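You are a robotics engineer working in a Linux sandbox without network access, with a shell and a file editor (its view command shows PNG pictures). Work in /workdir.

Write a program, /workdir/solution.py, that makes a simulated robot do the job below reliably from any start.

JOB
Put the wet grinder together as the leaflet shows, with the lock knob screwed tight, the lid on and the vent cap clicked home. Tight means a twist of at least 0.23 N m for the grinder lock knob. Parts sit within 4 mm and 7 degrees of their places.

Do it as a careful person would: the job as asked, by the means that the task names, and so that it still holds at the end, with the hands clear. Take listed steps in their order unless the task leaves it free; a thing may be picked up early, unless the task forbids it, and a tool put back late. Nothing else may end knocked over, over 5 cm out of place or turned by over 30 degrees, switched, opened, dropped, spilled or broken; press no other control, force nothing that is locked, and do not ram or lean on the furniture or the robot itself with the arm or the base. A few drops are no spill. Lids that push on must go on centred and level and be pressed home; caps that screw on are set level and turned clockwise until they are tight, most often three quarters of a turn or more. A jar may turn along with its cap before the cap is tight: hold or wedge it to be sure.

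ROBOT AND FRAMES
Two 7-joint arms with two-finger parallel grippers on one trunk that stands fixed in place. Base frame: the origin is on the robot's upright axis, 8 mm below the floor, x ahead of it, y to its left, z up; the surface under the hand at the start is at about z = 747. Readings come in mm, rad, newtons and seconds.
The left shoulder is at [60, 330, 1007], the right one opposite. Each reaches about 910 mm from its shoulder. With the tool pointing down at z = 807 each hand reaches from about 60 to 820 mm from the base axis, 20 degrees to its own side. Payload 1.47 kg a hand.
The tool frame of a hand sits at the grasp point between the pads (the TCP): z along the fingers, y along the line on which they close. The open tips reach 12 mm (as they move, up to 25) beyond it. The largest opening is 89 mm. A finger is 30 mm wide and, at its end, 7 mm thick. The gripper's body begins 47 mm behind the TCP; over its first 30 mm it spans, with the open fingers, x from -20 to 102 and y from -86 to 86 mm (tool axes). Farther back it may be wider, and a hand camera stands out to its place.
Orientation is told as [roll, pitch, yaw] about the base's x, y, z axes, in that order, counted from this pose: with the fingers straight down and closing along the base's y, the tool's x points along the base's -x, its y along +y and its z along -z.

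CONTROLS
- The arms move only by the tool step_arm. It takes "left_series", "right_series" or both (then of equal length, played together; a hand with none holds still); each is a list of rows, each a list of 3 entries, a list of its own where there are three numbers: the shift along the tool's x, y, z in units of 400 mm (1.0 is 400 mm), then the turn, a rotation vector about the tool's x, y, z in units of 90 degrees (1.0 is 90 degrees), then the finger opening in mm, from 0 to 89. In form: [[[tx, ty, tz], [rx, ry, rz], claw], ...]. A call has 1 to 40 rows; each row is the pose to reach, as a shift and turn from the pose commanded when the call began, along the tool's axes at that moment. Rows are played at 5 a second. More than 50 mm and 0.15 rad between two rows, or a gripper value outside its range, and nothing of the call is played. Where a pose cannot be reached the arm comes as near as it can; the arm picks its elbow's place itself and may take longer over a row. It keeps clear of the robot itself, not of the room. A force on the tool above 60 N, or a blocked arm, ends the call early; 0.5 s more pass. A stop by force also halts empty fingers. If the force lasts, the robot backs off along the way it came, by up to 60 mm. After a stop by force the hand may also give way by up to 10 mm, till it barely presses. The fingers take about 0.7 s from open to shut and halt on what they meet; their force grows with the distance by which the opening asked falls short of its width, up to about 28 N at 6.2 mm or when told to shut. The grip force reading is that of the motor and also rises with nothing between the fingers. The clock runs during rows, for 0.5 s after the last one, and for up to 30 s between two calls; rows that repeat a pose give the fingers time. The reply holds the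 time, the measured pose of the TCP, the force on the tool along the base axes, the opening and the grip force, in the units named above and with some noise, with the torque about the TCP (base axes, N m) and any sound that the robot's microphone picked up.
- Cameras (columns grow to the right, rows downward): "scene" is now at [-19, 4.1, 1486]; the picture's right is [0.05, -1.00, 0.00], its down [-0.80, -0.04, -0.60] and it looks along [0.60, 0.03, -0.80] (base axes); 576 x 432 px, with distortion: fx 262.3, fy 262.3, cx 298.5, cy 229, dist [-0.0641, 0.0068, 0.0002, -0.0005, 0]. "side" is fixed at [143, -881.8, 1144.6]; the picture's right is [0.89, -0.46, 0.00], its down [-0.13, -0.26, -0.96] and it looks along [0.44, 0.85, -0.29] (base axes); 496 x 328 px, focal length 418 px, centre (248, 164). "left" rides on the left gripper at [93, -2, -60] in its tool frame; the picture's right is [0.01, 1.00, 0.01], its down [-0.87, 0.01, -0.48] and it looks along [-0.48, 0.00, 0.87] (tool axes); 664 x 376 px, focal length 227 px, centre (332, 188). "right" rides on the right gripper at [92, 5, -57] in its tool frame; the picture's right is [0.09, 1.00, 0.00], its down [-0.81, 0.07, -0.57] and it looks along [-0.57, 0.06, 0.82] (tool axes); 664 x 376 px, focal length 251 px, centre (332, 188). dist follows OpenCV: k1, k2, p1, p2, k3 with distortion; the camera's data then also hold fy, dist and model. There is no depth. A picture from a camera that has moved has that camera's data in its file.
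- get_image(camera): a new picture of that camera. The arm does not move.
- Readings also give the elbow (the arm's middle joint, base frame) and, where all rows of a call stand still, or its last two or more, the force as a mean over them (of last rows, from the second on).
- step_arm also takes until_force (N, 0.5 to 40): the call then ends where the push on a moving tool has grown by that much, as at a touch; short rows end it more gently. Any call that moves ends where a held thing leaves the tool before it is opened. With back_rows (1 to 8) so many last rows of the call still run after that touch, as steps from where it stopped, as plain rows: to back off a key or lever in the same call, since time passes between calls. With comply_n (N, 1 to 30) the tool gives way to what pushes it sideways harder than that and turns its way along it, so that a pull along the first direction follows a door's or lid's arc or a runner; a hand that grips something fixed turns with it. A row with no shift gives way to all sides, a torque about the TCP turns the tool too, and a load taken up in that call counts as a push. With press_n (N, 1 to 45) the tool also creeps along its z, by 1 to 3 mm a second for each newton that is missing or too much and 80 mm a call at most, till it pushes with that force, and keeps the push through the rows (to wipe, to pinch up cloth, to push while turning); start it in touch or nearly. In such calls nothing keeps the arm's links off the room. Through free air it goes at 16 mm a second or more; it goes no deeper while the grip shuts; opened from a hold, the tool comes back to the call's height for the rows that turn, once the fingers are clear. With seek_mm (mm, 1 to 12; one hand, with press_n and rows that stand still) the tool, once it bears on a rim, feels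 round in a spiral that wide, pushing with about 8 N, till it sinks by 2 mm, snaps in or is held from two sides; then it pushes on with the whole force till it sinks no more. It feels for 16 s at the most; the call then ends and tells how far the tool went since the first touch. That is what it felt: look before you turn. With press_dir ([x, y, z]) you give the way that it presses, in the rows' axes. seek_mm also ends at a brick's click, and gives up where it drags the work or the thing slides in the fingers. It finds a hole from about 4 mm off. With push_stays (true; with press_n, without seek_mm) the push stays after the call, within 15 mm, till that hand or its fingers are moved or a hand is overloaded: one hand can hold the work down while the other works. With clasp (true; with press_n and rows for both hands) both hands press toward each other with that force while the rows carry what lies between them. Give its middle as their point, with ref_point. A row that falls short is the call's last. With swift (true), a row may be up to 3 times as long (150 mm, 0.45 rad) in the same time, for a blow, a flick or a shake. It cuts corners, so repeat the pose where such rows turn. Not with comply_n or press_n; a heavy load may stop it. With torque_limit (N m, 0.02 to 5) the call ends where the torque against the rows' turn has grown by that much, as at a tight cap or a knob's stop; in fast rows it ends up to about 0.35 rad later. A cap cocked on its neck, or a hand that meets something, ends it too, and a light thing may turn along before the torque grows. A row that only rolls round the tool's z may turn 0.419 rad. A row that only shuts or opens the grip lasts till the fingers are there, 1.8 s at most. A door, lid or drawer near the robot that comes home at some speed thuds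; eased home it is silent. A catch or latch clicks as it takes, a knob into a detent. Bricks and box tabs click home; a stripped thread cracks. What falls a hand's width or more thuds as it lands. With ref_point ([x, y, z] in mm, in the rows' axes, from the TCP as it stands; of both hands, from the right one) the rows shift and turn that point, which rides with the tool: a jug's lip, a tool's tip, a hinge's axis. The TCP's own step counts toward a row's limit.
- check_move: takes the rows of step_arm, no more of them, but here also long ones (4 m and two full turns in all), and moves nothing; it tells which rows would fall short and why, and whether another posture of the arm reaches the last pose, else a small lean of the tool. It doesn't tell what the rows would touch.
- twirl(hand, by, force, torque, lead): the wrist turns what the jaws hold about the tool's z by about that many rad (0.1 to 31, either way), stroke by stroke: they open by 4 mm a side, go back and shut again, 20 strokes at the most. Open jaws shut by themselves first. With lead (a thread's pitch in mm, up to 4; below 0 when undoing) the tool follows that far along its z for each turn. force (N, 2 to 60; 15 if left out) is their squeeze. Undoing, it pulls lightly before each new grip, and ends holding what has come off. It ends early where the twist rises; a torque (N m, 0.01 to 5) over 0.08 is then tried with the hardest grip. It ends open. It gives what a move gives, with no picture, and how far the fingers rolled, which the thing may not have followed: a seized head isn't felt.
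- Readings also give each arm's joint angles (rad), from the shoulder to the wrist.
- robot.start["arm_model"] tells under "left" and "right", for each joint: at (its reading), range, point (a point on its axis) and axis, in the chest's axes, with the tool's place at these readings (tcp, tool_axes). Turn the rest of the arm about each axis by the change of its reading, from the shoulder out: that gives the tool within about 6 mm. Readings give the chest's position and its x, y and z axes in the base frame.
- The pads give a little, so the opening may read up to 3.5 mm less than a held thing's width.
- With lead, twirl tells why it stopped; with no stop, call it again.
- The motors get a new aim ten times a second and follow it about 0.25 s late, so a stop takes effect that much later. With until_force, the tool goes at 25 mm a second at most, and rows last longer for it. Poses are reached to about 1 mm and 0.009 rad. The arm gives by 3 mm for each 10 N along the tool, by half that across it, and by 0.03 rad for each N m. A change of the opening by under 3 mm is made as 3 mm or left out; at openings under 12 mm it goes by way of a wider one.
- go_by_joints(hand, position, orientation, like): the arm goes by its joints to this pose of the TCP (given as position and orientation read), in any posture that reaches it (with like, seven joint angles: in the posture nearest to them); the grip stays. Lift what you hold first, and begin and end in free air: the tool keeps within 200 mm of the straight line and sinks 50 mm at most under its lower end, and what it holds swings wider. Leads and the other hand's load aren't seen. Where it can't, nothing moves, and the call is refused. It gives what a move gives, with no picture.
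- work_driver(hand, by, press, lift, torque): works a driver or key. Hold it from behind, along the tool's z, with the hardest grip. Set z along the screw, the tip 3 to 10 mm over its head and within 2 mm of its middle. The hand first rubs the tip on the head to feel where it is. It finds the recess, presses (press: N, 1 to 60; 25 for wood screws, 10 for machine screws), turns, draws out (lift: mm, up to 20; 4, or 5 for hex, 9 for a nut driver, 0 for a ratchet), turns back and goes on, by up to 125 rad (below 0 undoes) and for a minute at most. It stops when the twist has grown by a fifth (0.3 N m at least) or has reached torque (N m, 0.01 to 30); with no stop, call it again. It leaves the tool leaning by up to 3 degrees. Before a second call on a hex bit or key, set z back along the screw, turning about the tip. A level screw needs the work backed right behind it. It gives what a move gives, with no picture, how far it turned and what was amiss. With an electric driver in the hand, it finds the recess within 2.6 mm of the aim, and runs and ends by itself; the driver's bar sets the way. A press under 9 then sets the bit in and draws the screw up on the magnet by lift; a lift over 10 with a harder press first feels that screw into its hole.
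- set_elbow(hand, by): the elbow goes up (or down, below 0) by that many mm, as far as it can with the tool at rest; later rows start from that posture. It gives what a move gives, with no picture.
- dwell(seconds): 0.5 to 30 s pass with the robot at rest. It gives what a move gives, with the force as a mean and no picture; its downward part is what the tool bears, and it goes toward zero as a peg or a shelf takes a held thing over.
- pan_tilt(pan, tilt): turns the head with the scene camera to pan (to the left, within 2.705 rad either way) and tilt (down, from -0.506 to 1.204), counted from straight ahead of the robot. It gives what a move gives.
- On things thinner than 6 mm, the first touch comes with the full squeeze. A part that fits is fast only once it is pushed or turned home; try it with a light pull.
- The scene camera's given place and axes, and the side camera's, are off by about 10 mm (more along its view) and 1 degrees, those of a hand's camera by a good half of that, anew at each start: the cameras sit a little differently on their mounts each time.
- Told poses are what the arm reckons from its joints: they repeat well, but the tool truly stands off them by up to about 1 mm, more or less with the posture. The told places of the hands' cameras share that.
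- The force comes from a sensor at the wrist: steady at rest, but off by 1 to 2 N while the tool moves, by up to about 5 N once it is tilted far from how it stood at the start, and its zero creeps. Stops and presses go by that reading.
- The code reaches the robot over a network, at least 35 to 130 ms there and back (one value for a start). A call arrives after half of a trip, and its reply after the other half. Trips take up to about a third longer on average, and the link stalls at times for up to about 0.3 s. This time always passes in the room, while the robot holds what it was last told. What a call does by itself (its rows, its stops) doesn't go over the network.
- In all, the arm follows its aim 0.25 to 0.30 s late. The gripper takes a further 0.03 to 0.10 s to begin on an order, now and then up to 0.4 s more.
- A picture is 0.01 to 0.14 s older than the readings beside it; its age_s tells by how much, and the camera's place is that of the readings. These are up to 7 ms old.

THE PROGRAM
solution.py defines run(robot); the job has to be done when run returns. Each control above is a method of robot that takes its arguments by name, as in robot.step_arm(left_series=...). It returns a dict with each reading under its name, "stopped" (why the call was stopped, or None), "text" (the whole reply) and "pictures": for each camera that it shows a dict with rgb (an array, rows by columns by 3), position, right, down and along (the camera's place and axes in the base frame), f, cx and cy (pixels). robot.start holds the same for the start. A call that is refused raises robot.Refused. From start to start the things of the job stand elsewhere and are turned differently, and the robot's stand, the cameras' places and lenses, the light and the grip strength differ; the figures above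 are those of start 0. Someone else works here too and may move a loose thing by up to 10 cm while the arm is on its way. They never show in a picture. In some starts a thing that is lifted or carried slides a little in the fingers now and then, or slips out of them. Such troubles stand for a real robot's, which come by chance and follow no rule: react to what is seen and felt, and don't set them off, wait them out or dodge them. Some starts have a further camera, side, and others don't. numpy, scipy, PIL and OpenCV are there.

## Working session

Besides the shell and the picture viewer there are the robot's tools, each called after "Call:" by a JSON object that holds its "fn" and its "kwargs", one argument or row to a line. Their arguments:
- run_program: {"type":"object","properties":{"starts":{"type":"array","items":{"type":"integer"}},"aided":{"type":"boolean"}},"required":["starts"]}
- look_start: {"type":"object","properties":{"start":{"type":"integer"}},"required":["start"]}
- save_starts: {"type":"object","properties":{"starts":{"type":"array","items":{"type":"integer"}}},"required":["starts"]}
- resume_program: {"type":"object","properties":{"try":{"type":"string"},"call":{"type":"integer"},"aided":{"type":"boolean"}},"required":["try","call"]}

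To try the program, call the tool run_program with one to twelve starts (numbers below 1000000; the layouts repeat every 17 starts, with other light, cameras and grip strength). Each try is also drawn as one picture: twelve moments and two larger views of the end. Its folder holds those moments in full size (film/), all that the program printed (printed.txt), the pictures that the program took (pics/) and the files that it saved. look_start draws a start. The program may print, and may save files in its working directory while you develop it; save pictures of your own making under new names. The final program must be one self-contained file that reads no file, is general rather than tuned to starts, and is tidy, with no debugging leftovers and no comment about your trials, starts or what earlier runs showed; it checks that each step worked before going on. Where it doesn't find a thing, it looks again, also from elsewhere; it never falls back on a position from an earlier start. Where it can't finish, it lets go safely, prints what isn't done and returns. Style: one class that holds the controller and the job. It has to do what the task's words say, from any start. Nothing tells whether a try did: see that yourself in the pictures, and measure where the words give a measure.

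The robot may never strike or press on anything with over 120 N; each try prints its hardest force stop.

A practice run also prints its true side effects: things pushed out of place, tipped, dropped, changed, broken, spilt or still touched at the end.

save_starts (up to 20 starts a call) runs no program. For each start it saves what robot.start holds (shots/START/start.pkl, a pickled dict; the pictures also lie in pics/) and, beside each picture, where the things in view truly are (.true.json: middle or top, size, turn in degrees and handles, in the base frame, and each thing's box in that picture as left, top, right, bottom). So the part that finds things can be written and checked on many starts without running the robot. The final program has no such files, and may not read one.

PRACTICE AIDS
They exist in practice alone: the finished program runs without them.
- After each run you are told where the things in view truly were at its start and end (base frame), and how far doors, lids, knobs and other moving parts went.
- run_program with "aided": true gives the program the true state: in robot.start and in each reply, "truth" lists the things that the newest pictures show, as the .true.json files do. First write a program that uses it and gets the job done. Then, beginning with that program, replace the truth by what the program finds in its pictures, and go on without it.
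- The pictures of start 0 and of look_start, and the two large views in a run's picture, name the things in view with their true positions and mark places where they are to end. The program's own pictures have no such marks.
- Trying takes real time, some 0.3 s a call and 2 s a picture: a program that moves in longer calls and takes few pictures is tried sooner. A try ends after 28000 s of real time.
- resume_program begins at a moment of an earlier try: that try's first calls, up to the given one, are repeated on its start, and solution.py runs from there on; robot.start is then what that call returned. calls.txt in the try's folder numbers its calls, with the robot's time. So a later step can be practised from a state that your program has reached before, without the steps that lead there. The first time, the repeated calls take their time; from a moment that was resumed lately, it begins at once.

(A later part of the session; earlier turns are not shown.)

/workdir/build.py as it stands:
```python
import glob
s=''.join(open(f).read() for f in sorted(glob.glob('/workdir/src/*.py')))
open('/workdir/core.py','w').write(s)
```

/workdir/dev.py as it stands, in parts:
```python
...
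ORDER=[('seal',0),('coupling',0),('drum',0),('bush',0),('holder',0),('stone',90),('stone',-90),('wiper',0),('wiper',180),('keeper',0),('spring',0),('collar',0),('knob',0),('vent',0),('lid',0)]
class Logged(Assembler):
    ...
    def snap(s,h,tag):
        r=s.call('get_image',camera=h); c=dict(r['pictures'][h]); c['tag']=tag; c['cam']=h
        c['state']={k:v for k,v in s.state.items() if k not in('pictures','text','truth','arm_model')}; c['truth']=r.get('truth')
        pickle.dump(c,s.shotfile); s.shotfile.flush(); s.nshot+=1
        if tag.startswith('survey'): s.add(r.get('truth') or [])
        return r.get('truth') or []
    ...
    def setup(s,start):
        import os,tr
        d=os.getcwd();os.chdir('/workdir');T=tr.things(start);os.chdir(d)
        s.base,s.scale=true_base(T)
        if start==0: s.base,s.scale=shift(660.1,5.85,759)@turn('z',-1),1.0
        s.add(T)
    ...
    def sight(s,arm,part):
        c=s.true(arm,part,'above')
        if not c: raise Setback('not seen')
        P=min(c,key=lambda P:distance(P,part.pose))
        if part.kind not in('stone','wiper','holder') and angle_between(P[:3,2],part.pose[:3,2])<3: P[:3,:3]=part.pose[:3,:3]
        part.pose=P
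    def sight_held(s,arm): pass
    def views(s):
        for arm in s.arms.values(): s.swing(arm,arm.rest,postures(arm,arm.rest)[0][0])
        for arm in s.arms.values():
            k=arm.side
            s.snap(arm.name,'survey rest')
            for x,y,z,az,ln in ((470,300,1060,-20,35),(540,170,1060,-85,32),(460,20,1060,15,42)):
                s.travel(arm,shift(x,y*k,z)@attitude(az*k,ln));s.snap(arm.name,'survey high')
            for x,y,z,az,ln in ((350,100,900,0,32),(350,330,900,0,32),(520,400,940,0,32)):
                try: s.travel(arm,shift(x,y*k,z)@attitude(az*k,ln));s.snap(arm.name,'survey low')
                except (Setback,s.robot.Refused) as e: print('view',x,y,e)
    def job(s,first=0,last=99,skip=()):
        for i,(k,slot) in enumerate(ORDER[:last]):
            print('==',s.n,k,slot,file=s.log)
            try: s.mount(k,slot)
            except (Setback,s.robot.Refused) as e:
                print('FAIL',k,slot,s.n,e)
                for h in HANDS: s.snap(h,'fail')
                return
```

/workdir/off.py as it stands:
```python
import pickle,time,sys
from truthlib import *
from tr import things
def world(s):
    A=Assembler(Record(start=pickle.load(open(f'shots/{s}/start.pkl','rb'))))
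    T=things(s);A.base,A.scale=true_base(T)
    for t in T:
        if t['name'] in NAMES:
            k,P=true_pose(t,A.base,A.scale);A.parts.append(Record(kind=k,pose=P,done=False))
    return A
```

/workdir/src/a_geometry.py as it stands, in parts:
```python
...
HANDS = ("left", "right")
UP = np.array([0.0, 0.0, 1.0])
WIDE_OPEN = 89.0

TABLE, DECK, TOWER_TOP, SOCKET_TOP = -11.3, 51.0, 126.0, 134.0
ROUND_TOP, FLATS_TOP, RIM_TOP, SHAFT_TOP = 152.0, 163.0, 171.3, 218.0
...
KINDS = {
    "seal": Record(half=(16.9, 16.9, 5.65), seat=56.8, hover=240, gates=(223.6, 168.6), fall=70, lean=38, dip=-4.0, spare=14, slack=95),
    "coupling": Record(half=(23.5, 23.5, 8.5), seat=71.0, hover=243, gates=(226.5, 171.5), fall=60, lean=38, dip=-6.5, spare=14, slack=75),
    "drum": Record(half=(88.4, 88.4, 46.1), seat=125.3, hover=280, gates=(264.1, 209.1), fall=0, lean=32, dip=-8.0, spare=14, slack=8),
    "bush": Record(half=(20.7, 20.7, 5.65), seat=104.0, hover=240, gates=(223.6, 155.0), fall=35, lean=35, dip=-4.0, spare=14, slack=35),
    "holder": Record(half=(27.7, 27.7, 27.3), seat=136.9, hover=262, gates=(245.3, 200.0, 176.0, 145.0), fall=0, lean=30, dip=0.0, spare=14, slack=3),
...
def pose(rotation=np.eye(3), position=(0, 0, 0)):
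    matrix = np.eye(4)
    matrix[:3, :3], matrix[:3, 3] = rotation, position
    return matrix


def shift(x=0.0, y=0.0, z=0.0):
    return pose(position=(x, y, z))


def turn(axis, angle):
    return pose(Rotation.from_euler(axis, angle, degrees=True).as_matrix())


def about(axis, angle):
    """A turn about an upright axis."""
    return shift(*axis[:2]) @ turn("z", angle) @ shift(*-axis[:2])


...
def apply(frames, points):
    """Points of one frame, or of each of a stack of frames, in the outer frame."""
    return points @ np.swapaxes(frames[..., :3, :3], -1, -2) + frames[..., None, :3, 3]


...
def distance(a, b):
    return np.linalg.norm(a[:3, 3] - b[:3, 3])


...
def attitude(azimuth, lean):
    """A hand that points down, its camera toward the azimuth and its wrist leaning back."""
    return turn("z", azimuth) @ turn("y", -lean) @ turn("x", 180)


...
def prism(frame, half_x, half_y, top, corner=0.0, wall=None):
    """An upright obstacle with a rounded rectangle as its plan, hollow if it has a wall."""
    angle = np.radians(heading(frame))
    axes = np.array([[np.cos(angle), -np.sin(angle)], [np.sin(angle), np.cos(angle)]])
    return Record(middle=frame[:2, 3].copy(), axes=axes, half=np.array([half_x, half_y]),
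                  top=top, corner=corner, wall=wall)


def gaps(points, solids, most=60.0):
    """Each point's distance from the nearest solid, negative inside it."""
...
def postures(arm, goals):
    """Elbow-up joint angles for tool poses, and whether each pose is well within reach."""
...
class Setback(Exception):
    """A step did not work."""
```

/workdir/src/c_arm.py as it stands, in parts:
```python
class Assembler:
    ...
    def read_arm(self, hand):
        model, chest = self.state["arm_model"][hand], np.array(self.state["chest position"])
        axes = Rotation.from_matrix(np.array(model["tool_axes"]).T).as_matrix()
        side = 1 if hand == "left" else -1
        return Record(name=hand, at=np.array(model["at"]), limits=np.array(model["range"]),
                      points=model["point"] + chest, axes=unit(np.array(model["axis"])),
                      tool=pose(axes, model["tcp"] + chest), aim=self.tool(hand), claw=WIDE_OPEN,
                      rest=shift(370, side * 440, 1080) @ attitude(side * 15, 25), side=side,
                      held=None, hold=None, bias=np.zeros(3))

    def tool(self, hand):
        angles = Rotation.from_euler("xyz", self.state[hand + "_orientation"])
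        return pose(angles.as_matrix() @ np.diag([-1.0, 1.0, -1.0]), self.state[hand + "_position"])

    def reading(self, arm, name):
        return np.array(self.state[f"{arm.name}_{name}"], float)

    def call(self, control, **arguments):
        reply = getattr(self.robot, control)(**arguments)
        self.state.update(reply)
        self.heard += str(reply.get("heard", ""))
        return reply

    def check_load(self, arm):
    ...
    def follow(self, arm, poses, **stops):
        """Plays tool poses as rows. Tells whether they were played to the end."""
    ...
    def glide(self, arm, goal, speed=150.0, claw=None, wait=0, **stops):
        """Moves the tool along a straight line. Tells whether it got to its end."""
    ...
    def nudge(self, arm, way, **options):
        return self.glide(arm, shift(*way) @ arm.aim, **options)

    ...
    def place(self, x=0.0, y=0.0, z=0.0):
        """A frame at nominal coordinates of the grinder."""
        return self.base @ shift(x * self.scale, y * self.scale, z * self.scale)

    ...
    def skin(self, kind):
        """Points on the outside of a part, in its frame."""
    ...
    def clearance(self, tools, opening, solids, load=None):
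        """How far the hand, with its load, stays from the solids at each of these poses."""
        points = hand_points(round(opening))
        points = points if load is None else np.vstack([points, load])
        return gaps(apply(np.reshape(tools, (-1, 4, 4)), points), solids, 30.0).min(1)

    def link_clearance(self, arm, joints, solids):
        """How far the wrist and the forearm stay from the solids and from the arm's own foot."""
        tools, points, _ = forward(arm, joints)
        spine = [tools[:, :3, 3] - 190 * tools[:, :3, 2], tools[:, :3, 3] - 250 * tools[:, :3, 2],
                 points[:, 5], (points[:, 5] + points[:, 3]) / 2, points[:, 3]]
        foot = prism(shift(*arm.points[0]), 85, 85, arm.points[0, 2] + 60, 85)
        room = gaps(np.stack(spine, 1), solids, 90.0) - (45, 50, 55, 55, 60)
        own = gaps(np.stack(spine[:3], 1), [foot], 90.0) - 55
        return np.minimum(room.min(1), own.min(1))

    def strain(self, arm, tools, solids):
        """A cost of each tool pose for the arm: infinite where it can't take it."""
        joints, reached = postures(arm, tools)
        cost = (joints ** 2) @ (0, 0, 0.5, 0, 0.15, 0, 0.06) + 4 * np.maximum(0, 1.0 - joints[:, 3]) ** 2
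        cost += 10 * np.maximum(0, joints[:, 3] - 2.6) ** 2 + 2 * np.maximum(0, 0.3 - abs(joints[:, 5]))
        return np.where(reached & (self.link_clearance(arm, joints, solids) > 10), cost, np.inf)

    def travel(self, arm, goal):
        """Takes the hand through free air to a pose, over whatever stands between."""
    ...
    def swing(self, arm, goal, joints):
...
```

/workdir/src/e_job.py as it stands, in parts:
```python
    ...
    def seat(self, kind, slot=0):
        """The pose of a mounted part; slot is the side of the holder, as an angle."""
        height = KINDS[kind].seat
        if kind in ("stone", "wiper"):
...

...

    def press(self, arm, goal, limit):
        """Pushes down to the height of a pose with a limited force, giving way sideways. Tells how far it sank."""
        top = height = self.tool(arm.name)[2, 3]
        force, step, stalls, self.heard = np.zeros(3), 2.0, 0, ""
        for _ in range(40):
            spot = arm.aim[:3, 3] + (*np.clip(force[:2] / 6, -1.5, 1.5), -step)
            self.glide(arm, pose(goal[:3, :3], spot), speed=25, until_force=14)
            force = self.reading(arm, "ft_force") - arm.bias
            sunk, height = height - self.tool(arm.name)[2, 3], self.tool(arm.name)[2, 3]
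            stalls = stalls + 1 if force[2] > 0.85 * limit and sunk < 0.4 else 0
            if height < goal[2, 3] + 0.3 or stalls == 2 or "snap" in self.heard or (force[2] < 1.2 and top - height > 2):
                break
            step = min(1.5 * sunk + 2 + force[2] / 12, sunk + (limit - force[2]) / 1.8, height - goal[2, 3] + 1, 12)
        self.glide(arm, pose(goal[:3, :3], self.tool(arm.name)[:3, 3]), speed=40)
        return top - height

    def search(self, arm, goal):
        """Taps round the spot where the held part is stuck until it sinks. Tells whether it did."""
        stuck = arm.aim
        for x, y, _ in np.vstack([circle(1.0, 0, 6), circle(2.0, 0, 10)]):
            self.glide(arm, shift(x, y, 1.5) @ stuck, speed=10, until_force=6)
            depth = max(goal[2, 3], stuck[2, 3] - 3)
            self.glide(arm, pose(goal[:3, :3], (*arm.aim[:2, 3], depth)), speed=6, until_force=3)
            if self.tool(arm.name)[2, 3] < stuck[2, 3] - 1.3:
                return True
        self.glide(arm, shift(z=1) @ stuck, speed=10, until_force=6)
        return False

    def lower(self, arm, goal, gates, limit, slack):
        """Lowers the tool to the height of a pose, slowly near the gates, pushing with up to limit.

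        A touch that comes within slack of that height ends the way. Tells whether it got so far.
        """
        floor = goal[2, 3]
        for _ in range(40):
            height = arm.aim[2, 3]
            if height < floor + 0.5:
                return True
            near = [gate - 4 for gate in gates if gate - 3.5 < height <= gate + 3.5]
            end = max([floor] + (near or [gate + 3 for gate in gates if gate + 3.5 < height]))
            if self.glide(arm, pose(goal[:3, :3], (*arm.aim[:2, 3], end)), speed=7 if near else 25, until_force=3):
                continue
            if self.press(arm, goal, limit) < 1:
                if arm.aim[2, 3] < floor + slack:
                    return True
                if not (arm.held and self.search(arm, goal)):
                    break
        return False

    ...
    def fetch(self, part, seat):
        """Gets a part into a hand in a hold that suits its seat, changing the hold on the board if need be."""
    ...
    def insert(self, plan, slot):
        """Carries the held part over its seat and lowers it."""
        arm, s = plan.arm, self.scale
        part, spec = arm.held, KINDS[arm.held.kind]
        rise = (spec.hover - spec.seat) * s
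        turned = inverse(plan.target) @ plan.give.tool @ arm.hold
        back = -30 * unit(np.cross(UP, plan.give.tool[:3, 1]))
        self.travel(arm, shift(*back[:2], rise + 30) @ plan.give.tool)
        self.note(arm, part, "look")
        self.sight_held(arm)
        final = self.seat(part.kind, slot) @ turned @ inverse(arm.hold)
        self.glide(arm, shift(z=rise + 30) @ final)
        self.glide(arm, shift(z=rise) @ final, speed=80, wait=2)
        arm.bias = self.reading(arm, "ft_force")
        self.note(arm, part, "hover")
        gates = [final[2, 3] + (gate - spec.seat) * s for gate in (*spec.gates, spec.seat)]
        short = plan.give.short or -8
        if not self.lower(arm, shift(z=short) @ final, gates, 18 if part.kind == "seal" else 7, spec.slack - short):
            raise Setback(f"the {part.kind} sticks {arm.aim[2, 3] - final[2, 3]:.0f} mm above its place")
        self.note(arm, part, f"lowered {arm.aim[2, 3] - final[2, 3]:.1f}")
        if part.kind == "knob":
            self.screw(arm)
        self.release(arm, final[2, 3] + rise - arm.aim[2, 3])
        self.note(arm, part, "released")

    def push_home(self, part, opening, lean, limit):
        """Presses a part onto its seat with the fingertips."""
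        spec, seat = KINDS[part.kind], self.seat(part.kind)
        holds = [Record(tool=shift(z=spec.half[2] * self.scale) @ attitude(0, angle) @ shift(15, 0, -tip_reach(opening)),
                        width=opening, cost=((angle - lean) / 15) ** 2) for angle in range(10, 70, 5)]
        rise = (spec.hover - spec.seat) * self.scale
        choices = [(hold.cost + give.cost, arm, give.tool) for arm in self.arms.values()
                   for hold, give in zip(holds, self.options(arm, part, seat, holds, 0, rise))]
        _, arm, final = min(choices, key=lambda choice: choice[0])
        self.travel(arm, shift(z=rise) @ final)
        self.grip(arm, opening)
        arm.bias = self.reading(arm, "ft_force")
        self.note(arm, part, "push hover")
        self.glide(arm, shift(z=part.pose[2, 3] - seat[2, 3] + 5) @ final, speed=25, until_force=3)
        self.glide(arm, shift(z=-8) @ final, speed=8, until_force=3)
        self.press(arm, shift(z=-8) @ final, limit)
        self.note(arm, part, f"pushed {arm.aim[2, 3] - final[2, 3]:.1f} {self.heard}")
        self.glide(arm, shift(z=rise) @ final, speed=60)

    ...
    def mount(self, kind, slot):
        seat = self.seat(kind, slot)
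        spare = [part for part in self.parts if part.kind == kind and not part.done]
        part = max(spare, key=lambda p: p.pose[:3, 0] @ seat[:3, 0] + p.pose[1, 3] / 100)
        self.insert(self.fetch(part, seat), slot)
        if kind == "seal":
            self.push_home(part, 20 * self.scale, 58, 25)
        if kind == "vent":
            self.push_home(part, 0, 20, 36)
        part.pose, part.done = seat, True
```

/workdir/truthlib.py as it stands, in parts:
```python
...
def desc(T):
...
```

View /workdir/v/a.png

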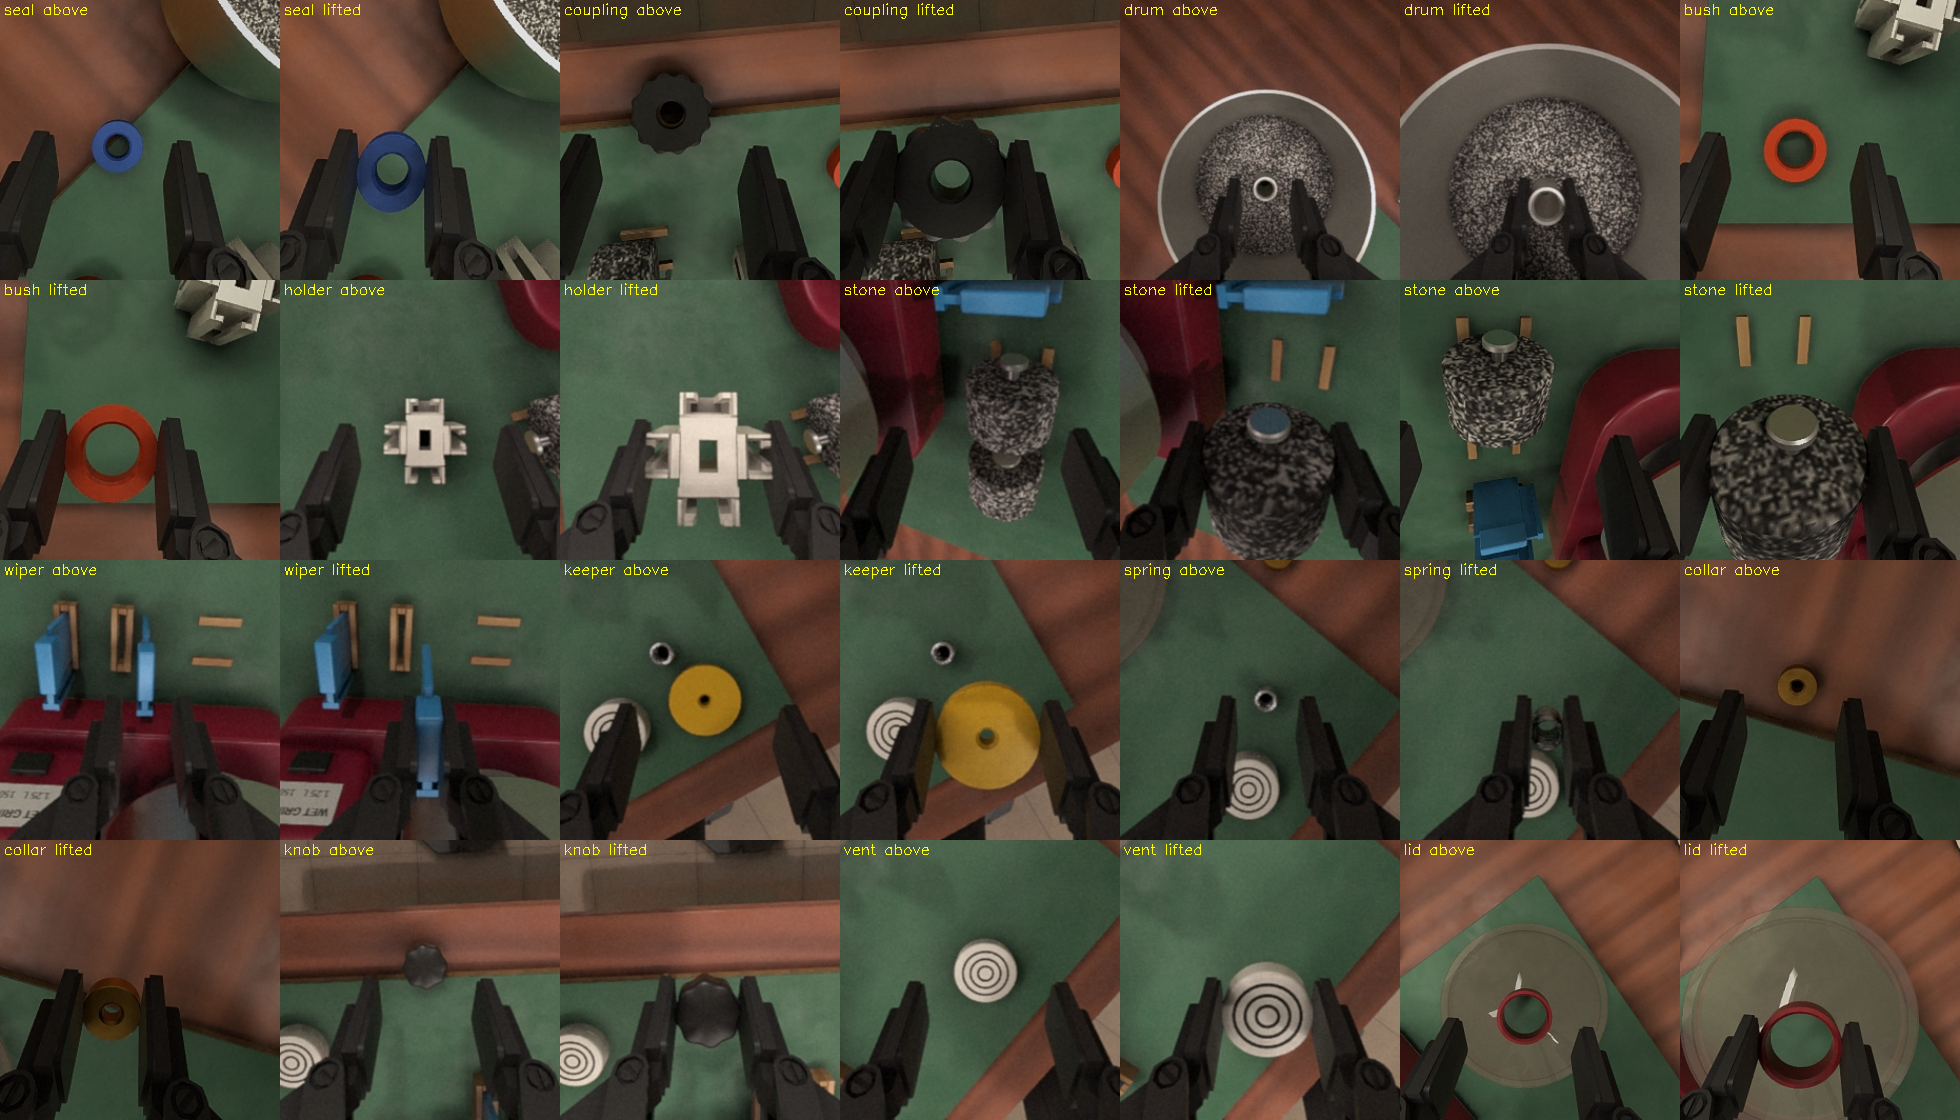

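```bash
cd /workdir && python - <<'EOF'
import re
p='src/a_geometry.py';s=open(p).read()
sw=dict(seal=10,coupling=6,drum=4,bush=6,holder=3,stone=2,wiper=2,keeper=6,spring=6,collar=6,knob=0,lid=4,vent=0)
for k,v in sw.items():
    s=re.sub(r'("%s": Record\(.*slack=[0-9.]+)\)'%k,r'\1, sway=%d)'%v,s)
open(p,'w').write(s)

p='src/c_arm.py';s=open(p).read()
s=s.replace("rest=shift(370, side * 440, 1080) @ attitude(side * 15, 25)","rest=shift(330, side * 500, 1090) @ attitude(side * 30, 20)")
s=s.replace('''        foot = prism(shift(*arm.points[0]), 85, 85, arm.points[0, 2] + 60, 85)
        room = gaps(np.stack(spine, 1), solids, 90.0) - (45, 50, 55, 55, 60)
        own = gaps(np.stack(spine[:3], 1), [foot], 90.0) - 55
''','''        robot = [prism(shift(*each.points[0]), 85, 85, each.points[0, 2] + 60, 85) for each in self.arms.values()]
        robot += [prism(other.rest @ shift(90), 210, 90, 1500, 60) for other in self.arms.values() if other is not arm]
        room = gaps(np.stack(spine, 1), solids, 90.0) - (45, 50, 55, 55, 60)
        own = gaps(np.stack(spine[:3], 1), robot, 90.0) - 55
''').replace("from the solids and from the arm's own foot.","from the solids, the arms' feet and the resting arm.")
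s=s.replace('''        reply = getattr(self.robot, control)(**arguments)
''','''        try:
            reply = getattr(self.robot, control)(**arguments)
        except self.robot.Refused as refusal:
            raise Setback(f"the robot refused a move ({refusal})") from refusal
''')
s+='''
    def viewpoint(self, arm, target, reach, swing, tilt):
        """A free tool pose that shows a target from about so far, so far round and so far from above."""
        bearing = np.degrees(np.arctan2(*(target - arm.points[0])[1::-1]))
        tools, costs = [], []
        for farther, around, flatter in itertools.product((0, 40, 90, 150), range(-90, 91, 15), (-20, -10, 0, 10, 20, 30)):
            frame = attitude(bearing + swing + around, 22 + tilt + flatter)
            offset = apply(frame, LENS + (reach + farther) * apply(turn("y", -22), UP)[0])[0]
            tools.append(shift(*target - offset) @ frame)
            costs.append(farther / 30 + abs(around) / 20 + abs(flatter) / 8)
        tools, solids = np.array(tools), self.solids()
        costs = costs + self.strain(arm, tools, solids) / 2
        load = apply(arm.hold, self.skin(arm.held.kind)) if arm.held else None
        for k in np.argsort(costs)[:np.isfinite(costs).sum()]:
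            if self.clearance(tools[k], WIDE_OPEN, solids, load)[0] > 25:
                return tools[k]
        raise Setback(f"the {arm.name} hand has no place to look from")
'''
open(p,'w').write(s)
p='src/a_geometry.py';s=open(p).read()
s=s.replace("WIDE_OPEN = 89.0\n","WIDE_OPEN = 89.0\nLENS = np.array([93.0, 0.0, -59.0])\n")
open(p,'w').write(s)

p='src/e_job.py';s=open(p).read()
a=s.index("    def press(");b=s.index("    def search(")
s=s[:a]+'''    def press(self, arm, goal, limit, axis, sway):
        """Pushes down to the height of a pose with a limited force. Tells how far the tool sank.

        The tool gives way sideways and sways about an upright axis, which takes the friction off.
        """
        top = height = self.tool(arm.name)[2, 3]
        aside, depth, stalls, self.heard = arm.aim[:2, 3] - goal[:2, 3], 2.0, 0, ""
        for count in range(40):
            middle = shift(*aside, height - depth - goal[2, 3]) @ goal
            angles = sway * np.array([0.5, 1, 0.3, -0.3, -1, -0.5, 0]) if sway and count else [0, 0]
            self.follow(arm, [about(axis, angle) @ middle for angle in angles])
            force = self.reading(arm, "ft_force") - arm.bias
            sunk, height = height - self.tool(arm.name)[2, 3], self.tool(arm.name)[2, 3]
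            stalls = stalls + 1 if (force[2] > 0.85 * limit or depth == 23) and sunk < 0.4 else 0
            if height < goal[2, 3] + 0.5 or stalls == 2 or "snap" in self.heard or (force[2] < 1.2 and top - height > 1.5):
                break
            aside = np.clip(aside + np.clip(force[:2] / 8, -1, 1), -4, 4)
            depth = min(depth + min(3 + force[2] / 8, (limit - force[2]) / 1.8), 23,
                        height - goal[2, 3] + 1 + min(force[2], limit) / 1.5)
        self.glide(arm, pose(goal[:3, :3], self.tool(arm.name)[:3, 3]), speed=40)
        return top - height

'''+s[b:]
s=s.replace("def lower(self, arm, goal, gates, limit, slack):","def lower(self, arm, goal, gates, limit, slack):")
s=s.replace("            if self.press(arm, goal, limit) < 1:","            if self.press(arm, goal, limit, (goal @ arm.hold)[:3, 3], KINDS[arm.held.kind].sway) < 1:")
s=s.replace("if not (arm.held and self.search(arm, goal)):","if not self.search(arm, goal):")
s=s.replace("self.press(arm, shift(z=-8) @ final, limit)","self.press(arm, shift(z=-8) @ final, limit, seat[:3, 3], spec.sway)")
s=s.replace('18 if part.kind == "seal" else 7','22 if part.kind == "seal" else 7')
s=s.replace("self.push_home(part, 20 * self.scale, 58, 25)","self.push_home(part, 20 * self.scale, 58, 30)")
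open(p,'w').write(s)

p='dev.py';s=open(p).read()
a=s.index("    def views(")
s=s[:a]+'''    def views(s):
        for arm in s.arms.values(): s.swing(arm,arm.rest,postures(arm,arm.rest)[0][0])
        for arm in s.arms.values():
            k=arm.side
            s.travel(arm,shift(430,200*k,1090)@attitude(-15*k,45));s.snap(arm.name,'survey first')
            for x,y,z,r,sw,t in ((-60,-40,50,400,-60*k,15),(-60,-40,50,400,45*k,25),(-200,-35+60*k,0,330,20*k,10),(-170,-35+310*k,0,340,0,15),(-20,-35+330*k,30,340,-20*k,20)):
                try: s.travel(arm,s.viewpoint(arm,s.place(x,y,z)[:3,3],r,sw,t));s.snap(arm.name,'survey')
                except Setback as e: print('view',x,y,e)
    def job(s,first=0,last=99,skip=()):
        for i,(k,slot) in list(enumerate(ORDER))[first:last]:
            print('==',s.n,k,slot,file=s.log)
            for attempt in range(3):
                try:
                    s.mount(k,slot);break
                except Setback as e:
                    print('FAIL',k,slot,s.n,e);print('FAIL',e,file=s.log)
                    for h in HANDS: s.snap(h,'fail')
                    if any(a.held for a in s.arms.values()) or attempt==2: return
                    for a in s.arms.values():
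                        if distance(a.aim,a.rest)>30:
                            s.nudge(a,60*UP)
                            part=s.current
                            s.travel(a,s.viewpoint(a,part.pose[:3,3],300,0,10));s.sight(a,part)
'''
open(p,'w').write(s)
p='src/e_job.py';s=open(p).read()
s=s.replace("        self.insert(self.fetch(part, seat), slot)","        self.current = part\n        self.insert(self.fetch(part, seat), slot)")
open(p,'w').write(s)
EOF
python build.py && cat > solution.py <<'EOF'
import sys,os; sys.path.insert(0,'/workdir')
from dev import *
def run(robot):
    A=Logged(robot);A.setup(int(os.getcwd().split('start')[-1])%17)
    t=time.time();A.views();print('views',time.time()-t)
    A.job();print('real',time.time()-t)
EOF
cat > t3.py <<'EOF'
from off import *
for s in (1,10,3):
    A=world(s)
    for arm in A.arms.values():
        k=arm.side
        print(s,arm.name,A.strain(arm,np.array([arm.rest,shift(430,200*k,1090)@attitude(-15*k,45)]),A.solids()))
        for x,y,z,r,sw,t in ((-60,-40,50,400,-60*k,15),(-60,-40,50,400,45*k,25),(-200,-35+60*k,0,330,20*k,10),(-170,-35+310*k,0,340,0,15),(-20,-35+330*k,30,340,-20*k,20)):
            t0=time.time();print('  ',desc(A.viewpoint(arm,A.place(x,y,z)[:3,3],r,sw,t)),round(time.time()-t0,2))
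EOF
python t3.py
```

```text
1 left [0.   0.16]
   [ 690.2   84.7 1086.4] az -92 lean 37 roll 0 0.07
   [ 501.5 -100.8 1057.4] az 13 lean 47 roll 0 0.07
   [441.1  41.2 976.5] az -13 lean 32 roll 0 0.07
   [462.2 289.6 976.2] az -6 lean 37 roll 0 0.07
   [611.9 347.5 995.6] az -23 lean 42 roll 0 0.07
1 right [0.   0.16]
   [ 669.8 -198.9 1086.4] az 84 lean 37 roll 0 0.07
   [ 509.6   11.8 1057.4] az -21 lean 47 roll 0 0.07
   [ 432.3 -116.4  976.5] az 5 lean 32 roll 0 0.07
   [ 428.1 -359.4  976.2] az -5 lean 37 roll 0 0.08
   [ 568.2 -433.8  995.6] az 14 lean 42 roll 0 0.07
10 left [0.   0.16]
   [ 520.8  230.5 1092. ] az -87 lean 37 roll 0 0.07
   [ 346.9   30.9 1063. ] az 18 lean 47 roll 0 0.07
   [272.1 139.4 981.7] az 5 lean 32 roll 0 0.08
   [ 311.2  392.7 1000. ] az 14 lean 27 roll 0 0.08
   [ 406.1  460.7 1001.1] az -7 lean 42 roll 0 0.07
10 right [0.   0.16]
   [ 556.5  -51.  1092. ] az 102 lean 37 roll 0 0.07
   [ 338.3   98.8 1063. ] az -3 lean 47 roll 0 0.07
   [290.1 -25.6 981.7] az 27 lean 32 roll 0 0.07
   [ 345.3 -259.  1000. ] az 14 lean 27 roll 0 0.07
   [ 459.  -320.7 1001.1] az 28 lean 42 roll 0 0.08
3 left [0.   0.16]
   [ 596.5  148.4 1077.1] az -91 lean 37 roll 0 0.07
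   [ 409.5  -38.8 1048.1] az 14 lean 47 roll 0 0.08
   [351.3 100.1 968.7] az -13 lean 32 roll 0 0.07
   [407.2 329.7 987. ] az -0 lean 27 roll 0 0.07
   [507.5 391.1 986.9] az -19 lean 42 roll 0 0.07
3 right [0.   0.16]
   [ 598.9 -136.1 1077.1] az 92 lean 37 roll 0 0.08
   [ 408.7   48.  1048.1] az -13 lean 47 roll 0 0.08
   [348.7 -74.  968.7] az 16 lean 32 roll 0 0.08
   [ 385.5 -305.8  987. ] az 4 lean 27 roll 0 0.07
   [ 485.8 -376.1  986.9] az 21 lean 42 roll 0 0.07
```

Call:
{"fn": "run_program", "kwargs": {
  "starts": [1,3,4,5],
  "aided": true
}}

```text
start 1: the program ran to its end; ended at 363 s after 247 calls; force stops 0; side effects: wg drum is still touched; picture: runs/019_start1/film.png
truly, at the start (base frame, mm): blue shaft seal middle [458.0, 40.0, 754.0], turned 105.0 degrees; black drive coupling middle [633.0, 196.0, 760.0], turned 118.0 degrees; steel grinder drum middle [807.0, 283.0, 799.0], turned 121.0 degrees; red thrust bush middle [542.0, 338.0, 757.0], turned 169.0 degrees; white stone holder middle [513.0, 245.0, 779.0], turned -131.0 degrees; roller stone middle [592.0, 102.0, 783.0], turned -4.0 degrees; blue batter wiper middle [592.0, -119.0, 784.0], turned 165.0 degrees; roller stone middle [586.0, -3.0, 783.0], turned 177.0 degrees; blue batter wiper middle [581.0, -159.0, 784.0], turned 176.0 degrees; yellow keeper disc middle [600.0, -222.0, 756.0], turned -156.0 degrees; pressure spring middle [582.0, -434.0, 762.0], turned -139.0 degrees; brass spring collar middle [476.0, -337.0, 756.0], turned 133.0 degrees; clear grinder lid middle [733.0, -356.0, 774.0], turned -99.0 degrees; grinder lock knob middle [513.0, -470.0, 752.0], turned -2.0 degrees; white vent cap middle [574.0, -320.0, 759.0], turned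 -143.0 degrees; wet grinder base middle [748.0, -68.0, 865.0], turned -93.0 degrees
truly, at the end (base frame, mm): blue shaft seal middle [747.0, -21.0, 820.0], turned -60.0 degrees; black drive coupling middle [746.0, -22.0, 835.0], turned 162.0 degrees; steel grinder drum middle [747.0, -22.0, 892.0], turned 117.0 degrees; red thrust bush middle [541.0, 338.0, 757.0], turned 169.0 degrees; white stone holder middle [513.0, 245.0, 779.0], turned -131.0 degrees; roller stone middle [591.0, 102.0, 783.0], turned -3.0 degrees; blue batter wiper middle [592.0, -119.0, 784.0], turned 165.0 degrees; roller stone middle [585.0, -3.0, 783.0], turned 177.0 degrees; blue batter wiper middle [581.0, -159.0, 784.0], turned 176.0 degrees; yellow keeper disc middle [600.0, -222.0, 756.0], turned -156.0 degrees; pressure spring middle [582.0, -434.0, 762.0], turned -139.0 degrees; brass spring collar middle [475.0, -337.0, 756.0], turned 133.0 degrees; clear grinder lid middle [733.0, -356.0, 774.0], turned -99.0 degrees; grinder lock knob middle [513.0, -470.0, 752.0], turned -2.0 degrees; white vent cap middle [574.0, -320.0, 759.0], turned -143.0 degrees; wet grinder base middle [746.0, -70.0, 865.0], turned -92.0 degrees
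views 39.959097385406494
FAIL drum 0 245 the drum sticks 11 mm above its place
real 991.5510380268097

start 3: the program ran to its end; ended at 242 s after 163 calls; force stops 0; side effects: none; picture: runs/019_start3/film.png
truly, at the start (base frame, mm): blue shaft seal middle [425.0, 163.0, 749.0], turned 14.0 degrees; black drive coupling middle [364.0, 333.0, 746.0], turned 163.0 degrees; steel grinder drum middle [709.0, 354.0, 790.0], turned -149.0 degrees; red thrust bush middle [359.0, 173.0, 743.0], turned -179.0 degrees; white stone holder middle [380.0, 108.0, 771.0], turned -56.0 degrees; roller stone middle [497.0, 147.0, 774.0], turned -1.0 degrees; blue batter wiper middle [499.0, -23.0, 775.0], turned 174.0 degrees; roller stone middle [495.0, 56.0, 774.0], turned 178.0 degrees; blue batter wiper middle [497.0, -84.0, 776.0], turned 178.0 degrees; yellow keeper disc middle [490.0, -169.0, 748.0], turned 115.0 degrees; pressure spring middle [409.0, -201.0, 754.0], turned -87.0 degrees; brass spring collar middle [526.0, -356.0, 748.0], turned -98.0 degrees; clear grinder lid middle [676.0, -257.0, 765.0], turned -175.0 degrees; grinder lock knob middle [499.0, -311.0, 755.0], turned -152.0 degrees; white vent cap middle [411.0, -104.0, 751.0], turned 89.0 degrees; wet grinder base middle [654.0, -3.0, 854.0], turned -92.0 degrees
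truly, at the end (base frame, mm): blue shaft seal middle [655.0, 45.0, 801.0], turned 77.0 degrees; black drive coupling middle [656.0, 45.0, 815.0], turned 29.0 degrees; steel grinder drum middle [656.0, 44.0, 871.0], turned 148.0 degrees; red thrust bush middle [359.0, 173.0, 743.0], turned -179.0 degrees; white stone holder middle [380.0, 108.0, 771.0], turned -56.0 degrees; roller stone middle [497.0, 147.0, 774.0], turned -2.0 degrees; blue batter wiper middle [499.0, -23.0, 775.0], turned 174.0 degrees; roller stone middle [495.0, 56.0, 774.0], turned 178.0 degrees; blue batter wiper middle [497.0, -84.0, 776.0], turned 178.0 degrees; yellow keeper disc middle [490.0, -169.0, 748.0], turned 115.0 degrees; pressure spring middle [409.0, -201.0, 754.0], turned -87.0 degrees; brass spring collar middle [526.0, -356.0, 748.0], turned -98.0 degrees; clear grinder lid middle [676.0, -257.0, 765.0], turned -175.0 degrees; grinder lock knob middle [499.0, -311.0, 755.0], turned -152.0 degrees; white vent cap middle [411.0, -104.0, 751.0], turned 89.0 degrees; green work board middle [574.0, 9.0, 744.0], turned -92.0 degrees
views 43.60230469703674
FAIL bush 0 148 the robot refused a move (it found no way there; nothing moved)
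FAIL bush 0 153 the robot refused a move (it found no way there; nothing moved)
FAIL bush 0 158 the robot refused a move (it found no way there; nothing moved)
real 433.4352967739105

start 4: the program ran to its end; ended at 458 s after 319 calls; force stops 0; side effects: wg bush is still touched; picture: runs/019_start4/film.png
truly, at the start (base frame, mm): blue shaft seal middle [401.0, 243.0, 748.0], turned 163.0 degrees; black drive coupling middle [373.0, 361.0, 740.0], turned -125.0 degrees; steel grinder drum middle [594.0, 335.0, 788.0], turned -173.0 degrees; red thrust bush middle [290.0, 321.0, 737.0], turned -176.0 degrees; white stone holder middle [321.0, 233.0, 770.0], turned -12.0 degrees; roller stone middle [450.0, 102.0, 773.0], turned 5.0 degrees; blue batter wiper middle [462.0, -62.0, 774.0], turned -165.0 degrees; roller stone middle [458.0, 12.0, 773.0], turned -175.0 degrees; blue batter wiper middle [473.0, -109.0, 774.0], turned -167.0 degrees; yellow keeper disc middle [510.0, -277.0, 748.0], turned 172.0 degrees; pressure spring middle [402.0, -348.0, 753.0], turned -123.0 degrees; brass spring collar middle [408.0, -414.0, 748.0], turned -87.0 degrees; clear grinder lid middle [681.0, -276.0, 764.0], turned -5.0 degrees; grinder lock knob middle [391.0, -180.0, 755.0], turned 3.0 degrees; white vent cap middle [551.0, -387.0, 750.0], turned -172.0 degrees; green work board middle [541.0, -25.0, 743.0], turned -85.0 degrees
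truly, at the end (base frame, mm): blue shaft seal middle [613.0, 20.0, 800.0], turned 54.0 degrees; black drive coupling middle [614.0, 20.0, 814.0], turned -111.0 degrees; steel grinder drum middle [614.0, 20.0, 868.0], turned 139.0 degrees; red thrust bush middle [618.0, 19.0, 896.0], turned 80.0 degrees; white stone holder middle [321.0, 233.0, 770.0], turned -12.0 degrees; roller stone middle [450.0, 102.0, 773.0], turned 5.0 degrees; blue batter wiper middle [462.0, -62.0, 774.0], turned -165.0 degrees; roller stone middle [458.0, 12.0, 773.0], turned -175.0 degrees; blue batter wiper middle [473.0, -109.0, 774.0], turned -167.0 degrees; yellow keeper disc middle [510.0, -277.0, 748.0], turned 172.0 degrees; pressure spring middle [402.0, -348.0, 753.0], turned -123.0 degrees; brass spring collar middle [408.0, -414.0, 748.0], turned -87.0 degrees; clear grinder lid middle [681.0, -276.0, 764.0], turned -5.0 degrees; grinder lock knob middle [391.0, -179.0, 755.0], turned 3.0 degrees; white vent cap middle [551.0, -386.0, 750.0], turned -172.0 degrees; wet grinder base middle [619.0, -26.0, 852.0], turned -84.0 degrees
views 40.96589994430542
FAIL bush 0 317 the bush sticks 52 mm above its place
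real 1381.3945000171661

start 5: the program ran to its end; ended at 73 s after 60 calls; force stops 0; side effects: wg board is still touched; picture: runs/019_start5/film.png
truly, at the start (base frame, mm): blue shaft seal middle [362.0, 140.0, 752.0], turned 52.0 degrees; black drive coupling middle [472.0, 307.0, 766.0], turned -7.0 degrees; steel grinder drum middle [679.0, 235.0, 804.0], turned -94.0 degrees; red thrust bush middle [481.0, 219.0, 764.0], turned 94.0 degrees; white stone holder middle [508.0, 152.0, 785.0], turned 14.0 degrees; roller stone middle [515.0, 77.0, 789.0], turned 10.0 degrees; blue batter wiper middle [554.0, -122.0, 790.0], turned -166.0 degrees; roller stone middle [533.0, -20.0, 789.0], turned -169.0 degrees; blue batter wiper middle [561.0, -149.0, 790.0], turned -170.0 degrees; yellow keeper disc middle [600.0, -243.0, 763.0], turned 62.0 degrees; pressure spring middle [522.0, -277.0, 768.0], turned 48.0 degrees; brass spring collar middle [523.0, -404.0, 763.0], turned 164.0 degrees; clear grinder lid middle [749.0, -342.0, 780.0], turned 66.0 degrees; grinder lock knob middle [578.0, -350.0, 770.0], turned -150.0 degrees; white vent cap middle [636.0, -455.0, 754.0], turned -39.0 degrees; green work board middle [617.0, -43.0, 759.0], turned -80.0 degrees
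truly, at the end (base frame, mm): blue shaft seal middle [362.0, 140.0, 752.0], turned 52.0 degrees; black drive coupling middle [472.0, 307.0, 766.0], turned -7.0 degrees; steel grinder drum middle [679.0, 235.0, 804.0], turned -94.0 degrees; red thrust bush middle [481.0, 219.0, 764.0], turned 94.0 degrees; white stone holder middle [508.0, 152.0, 785.0], turned 14.0 degrees; roller stone middle [515.0, 77.0, 789.0], turned 10.0 degrees; blue batter wiper middle [554.0, -122.0, 790.0], turned -166.0 degrees; roller stone middle [533.0, -20.0, 789.0], turned -169.0 degrees; blue batter wiper middle [561.0, -149.0, 790.0], turned -170.0 degrees; yellow keeper disc middle [600.0, -243.0, 763.0], turned 62.0 degrees; pressure spring middle [522.0, -277.0, 768.0], turned 48.0 degrees; brass spring collar middle [523.0, -404.0, 763.0], turned 164.0 degrees; clear grinder lid middle [749.0, -342.0, 780.0], turned 66.0 degrees; grinder lock knob middle [578.0, -350.0, 770.0], turned -150.0 degrees; white vent cap middle [636.0, -455.0, 754.0], turned -39.0 degrees; green work board middle [617.0, -43.0, 759.0], turned -80.0 degrees
views 41.09018278121948
FAIL seal 0 36 the fingers met something at the seal
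FAIL seal 0 47 the fingers met something at the seal
FAIL seal 0 58 the fingers met something at the seal
real 87.64133954048157
```

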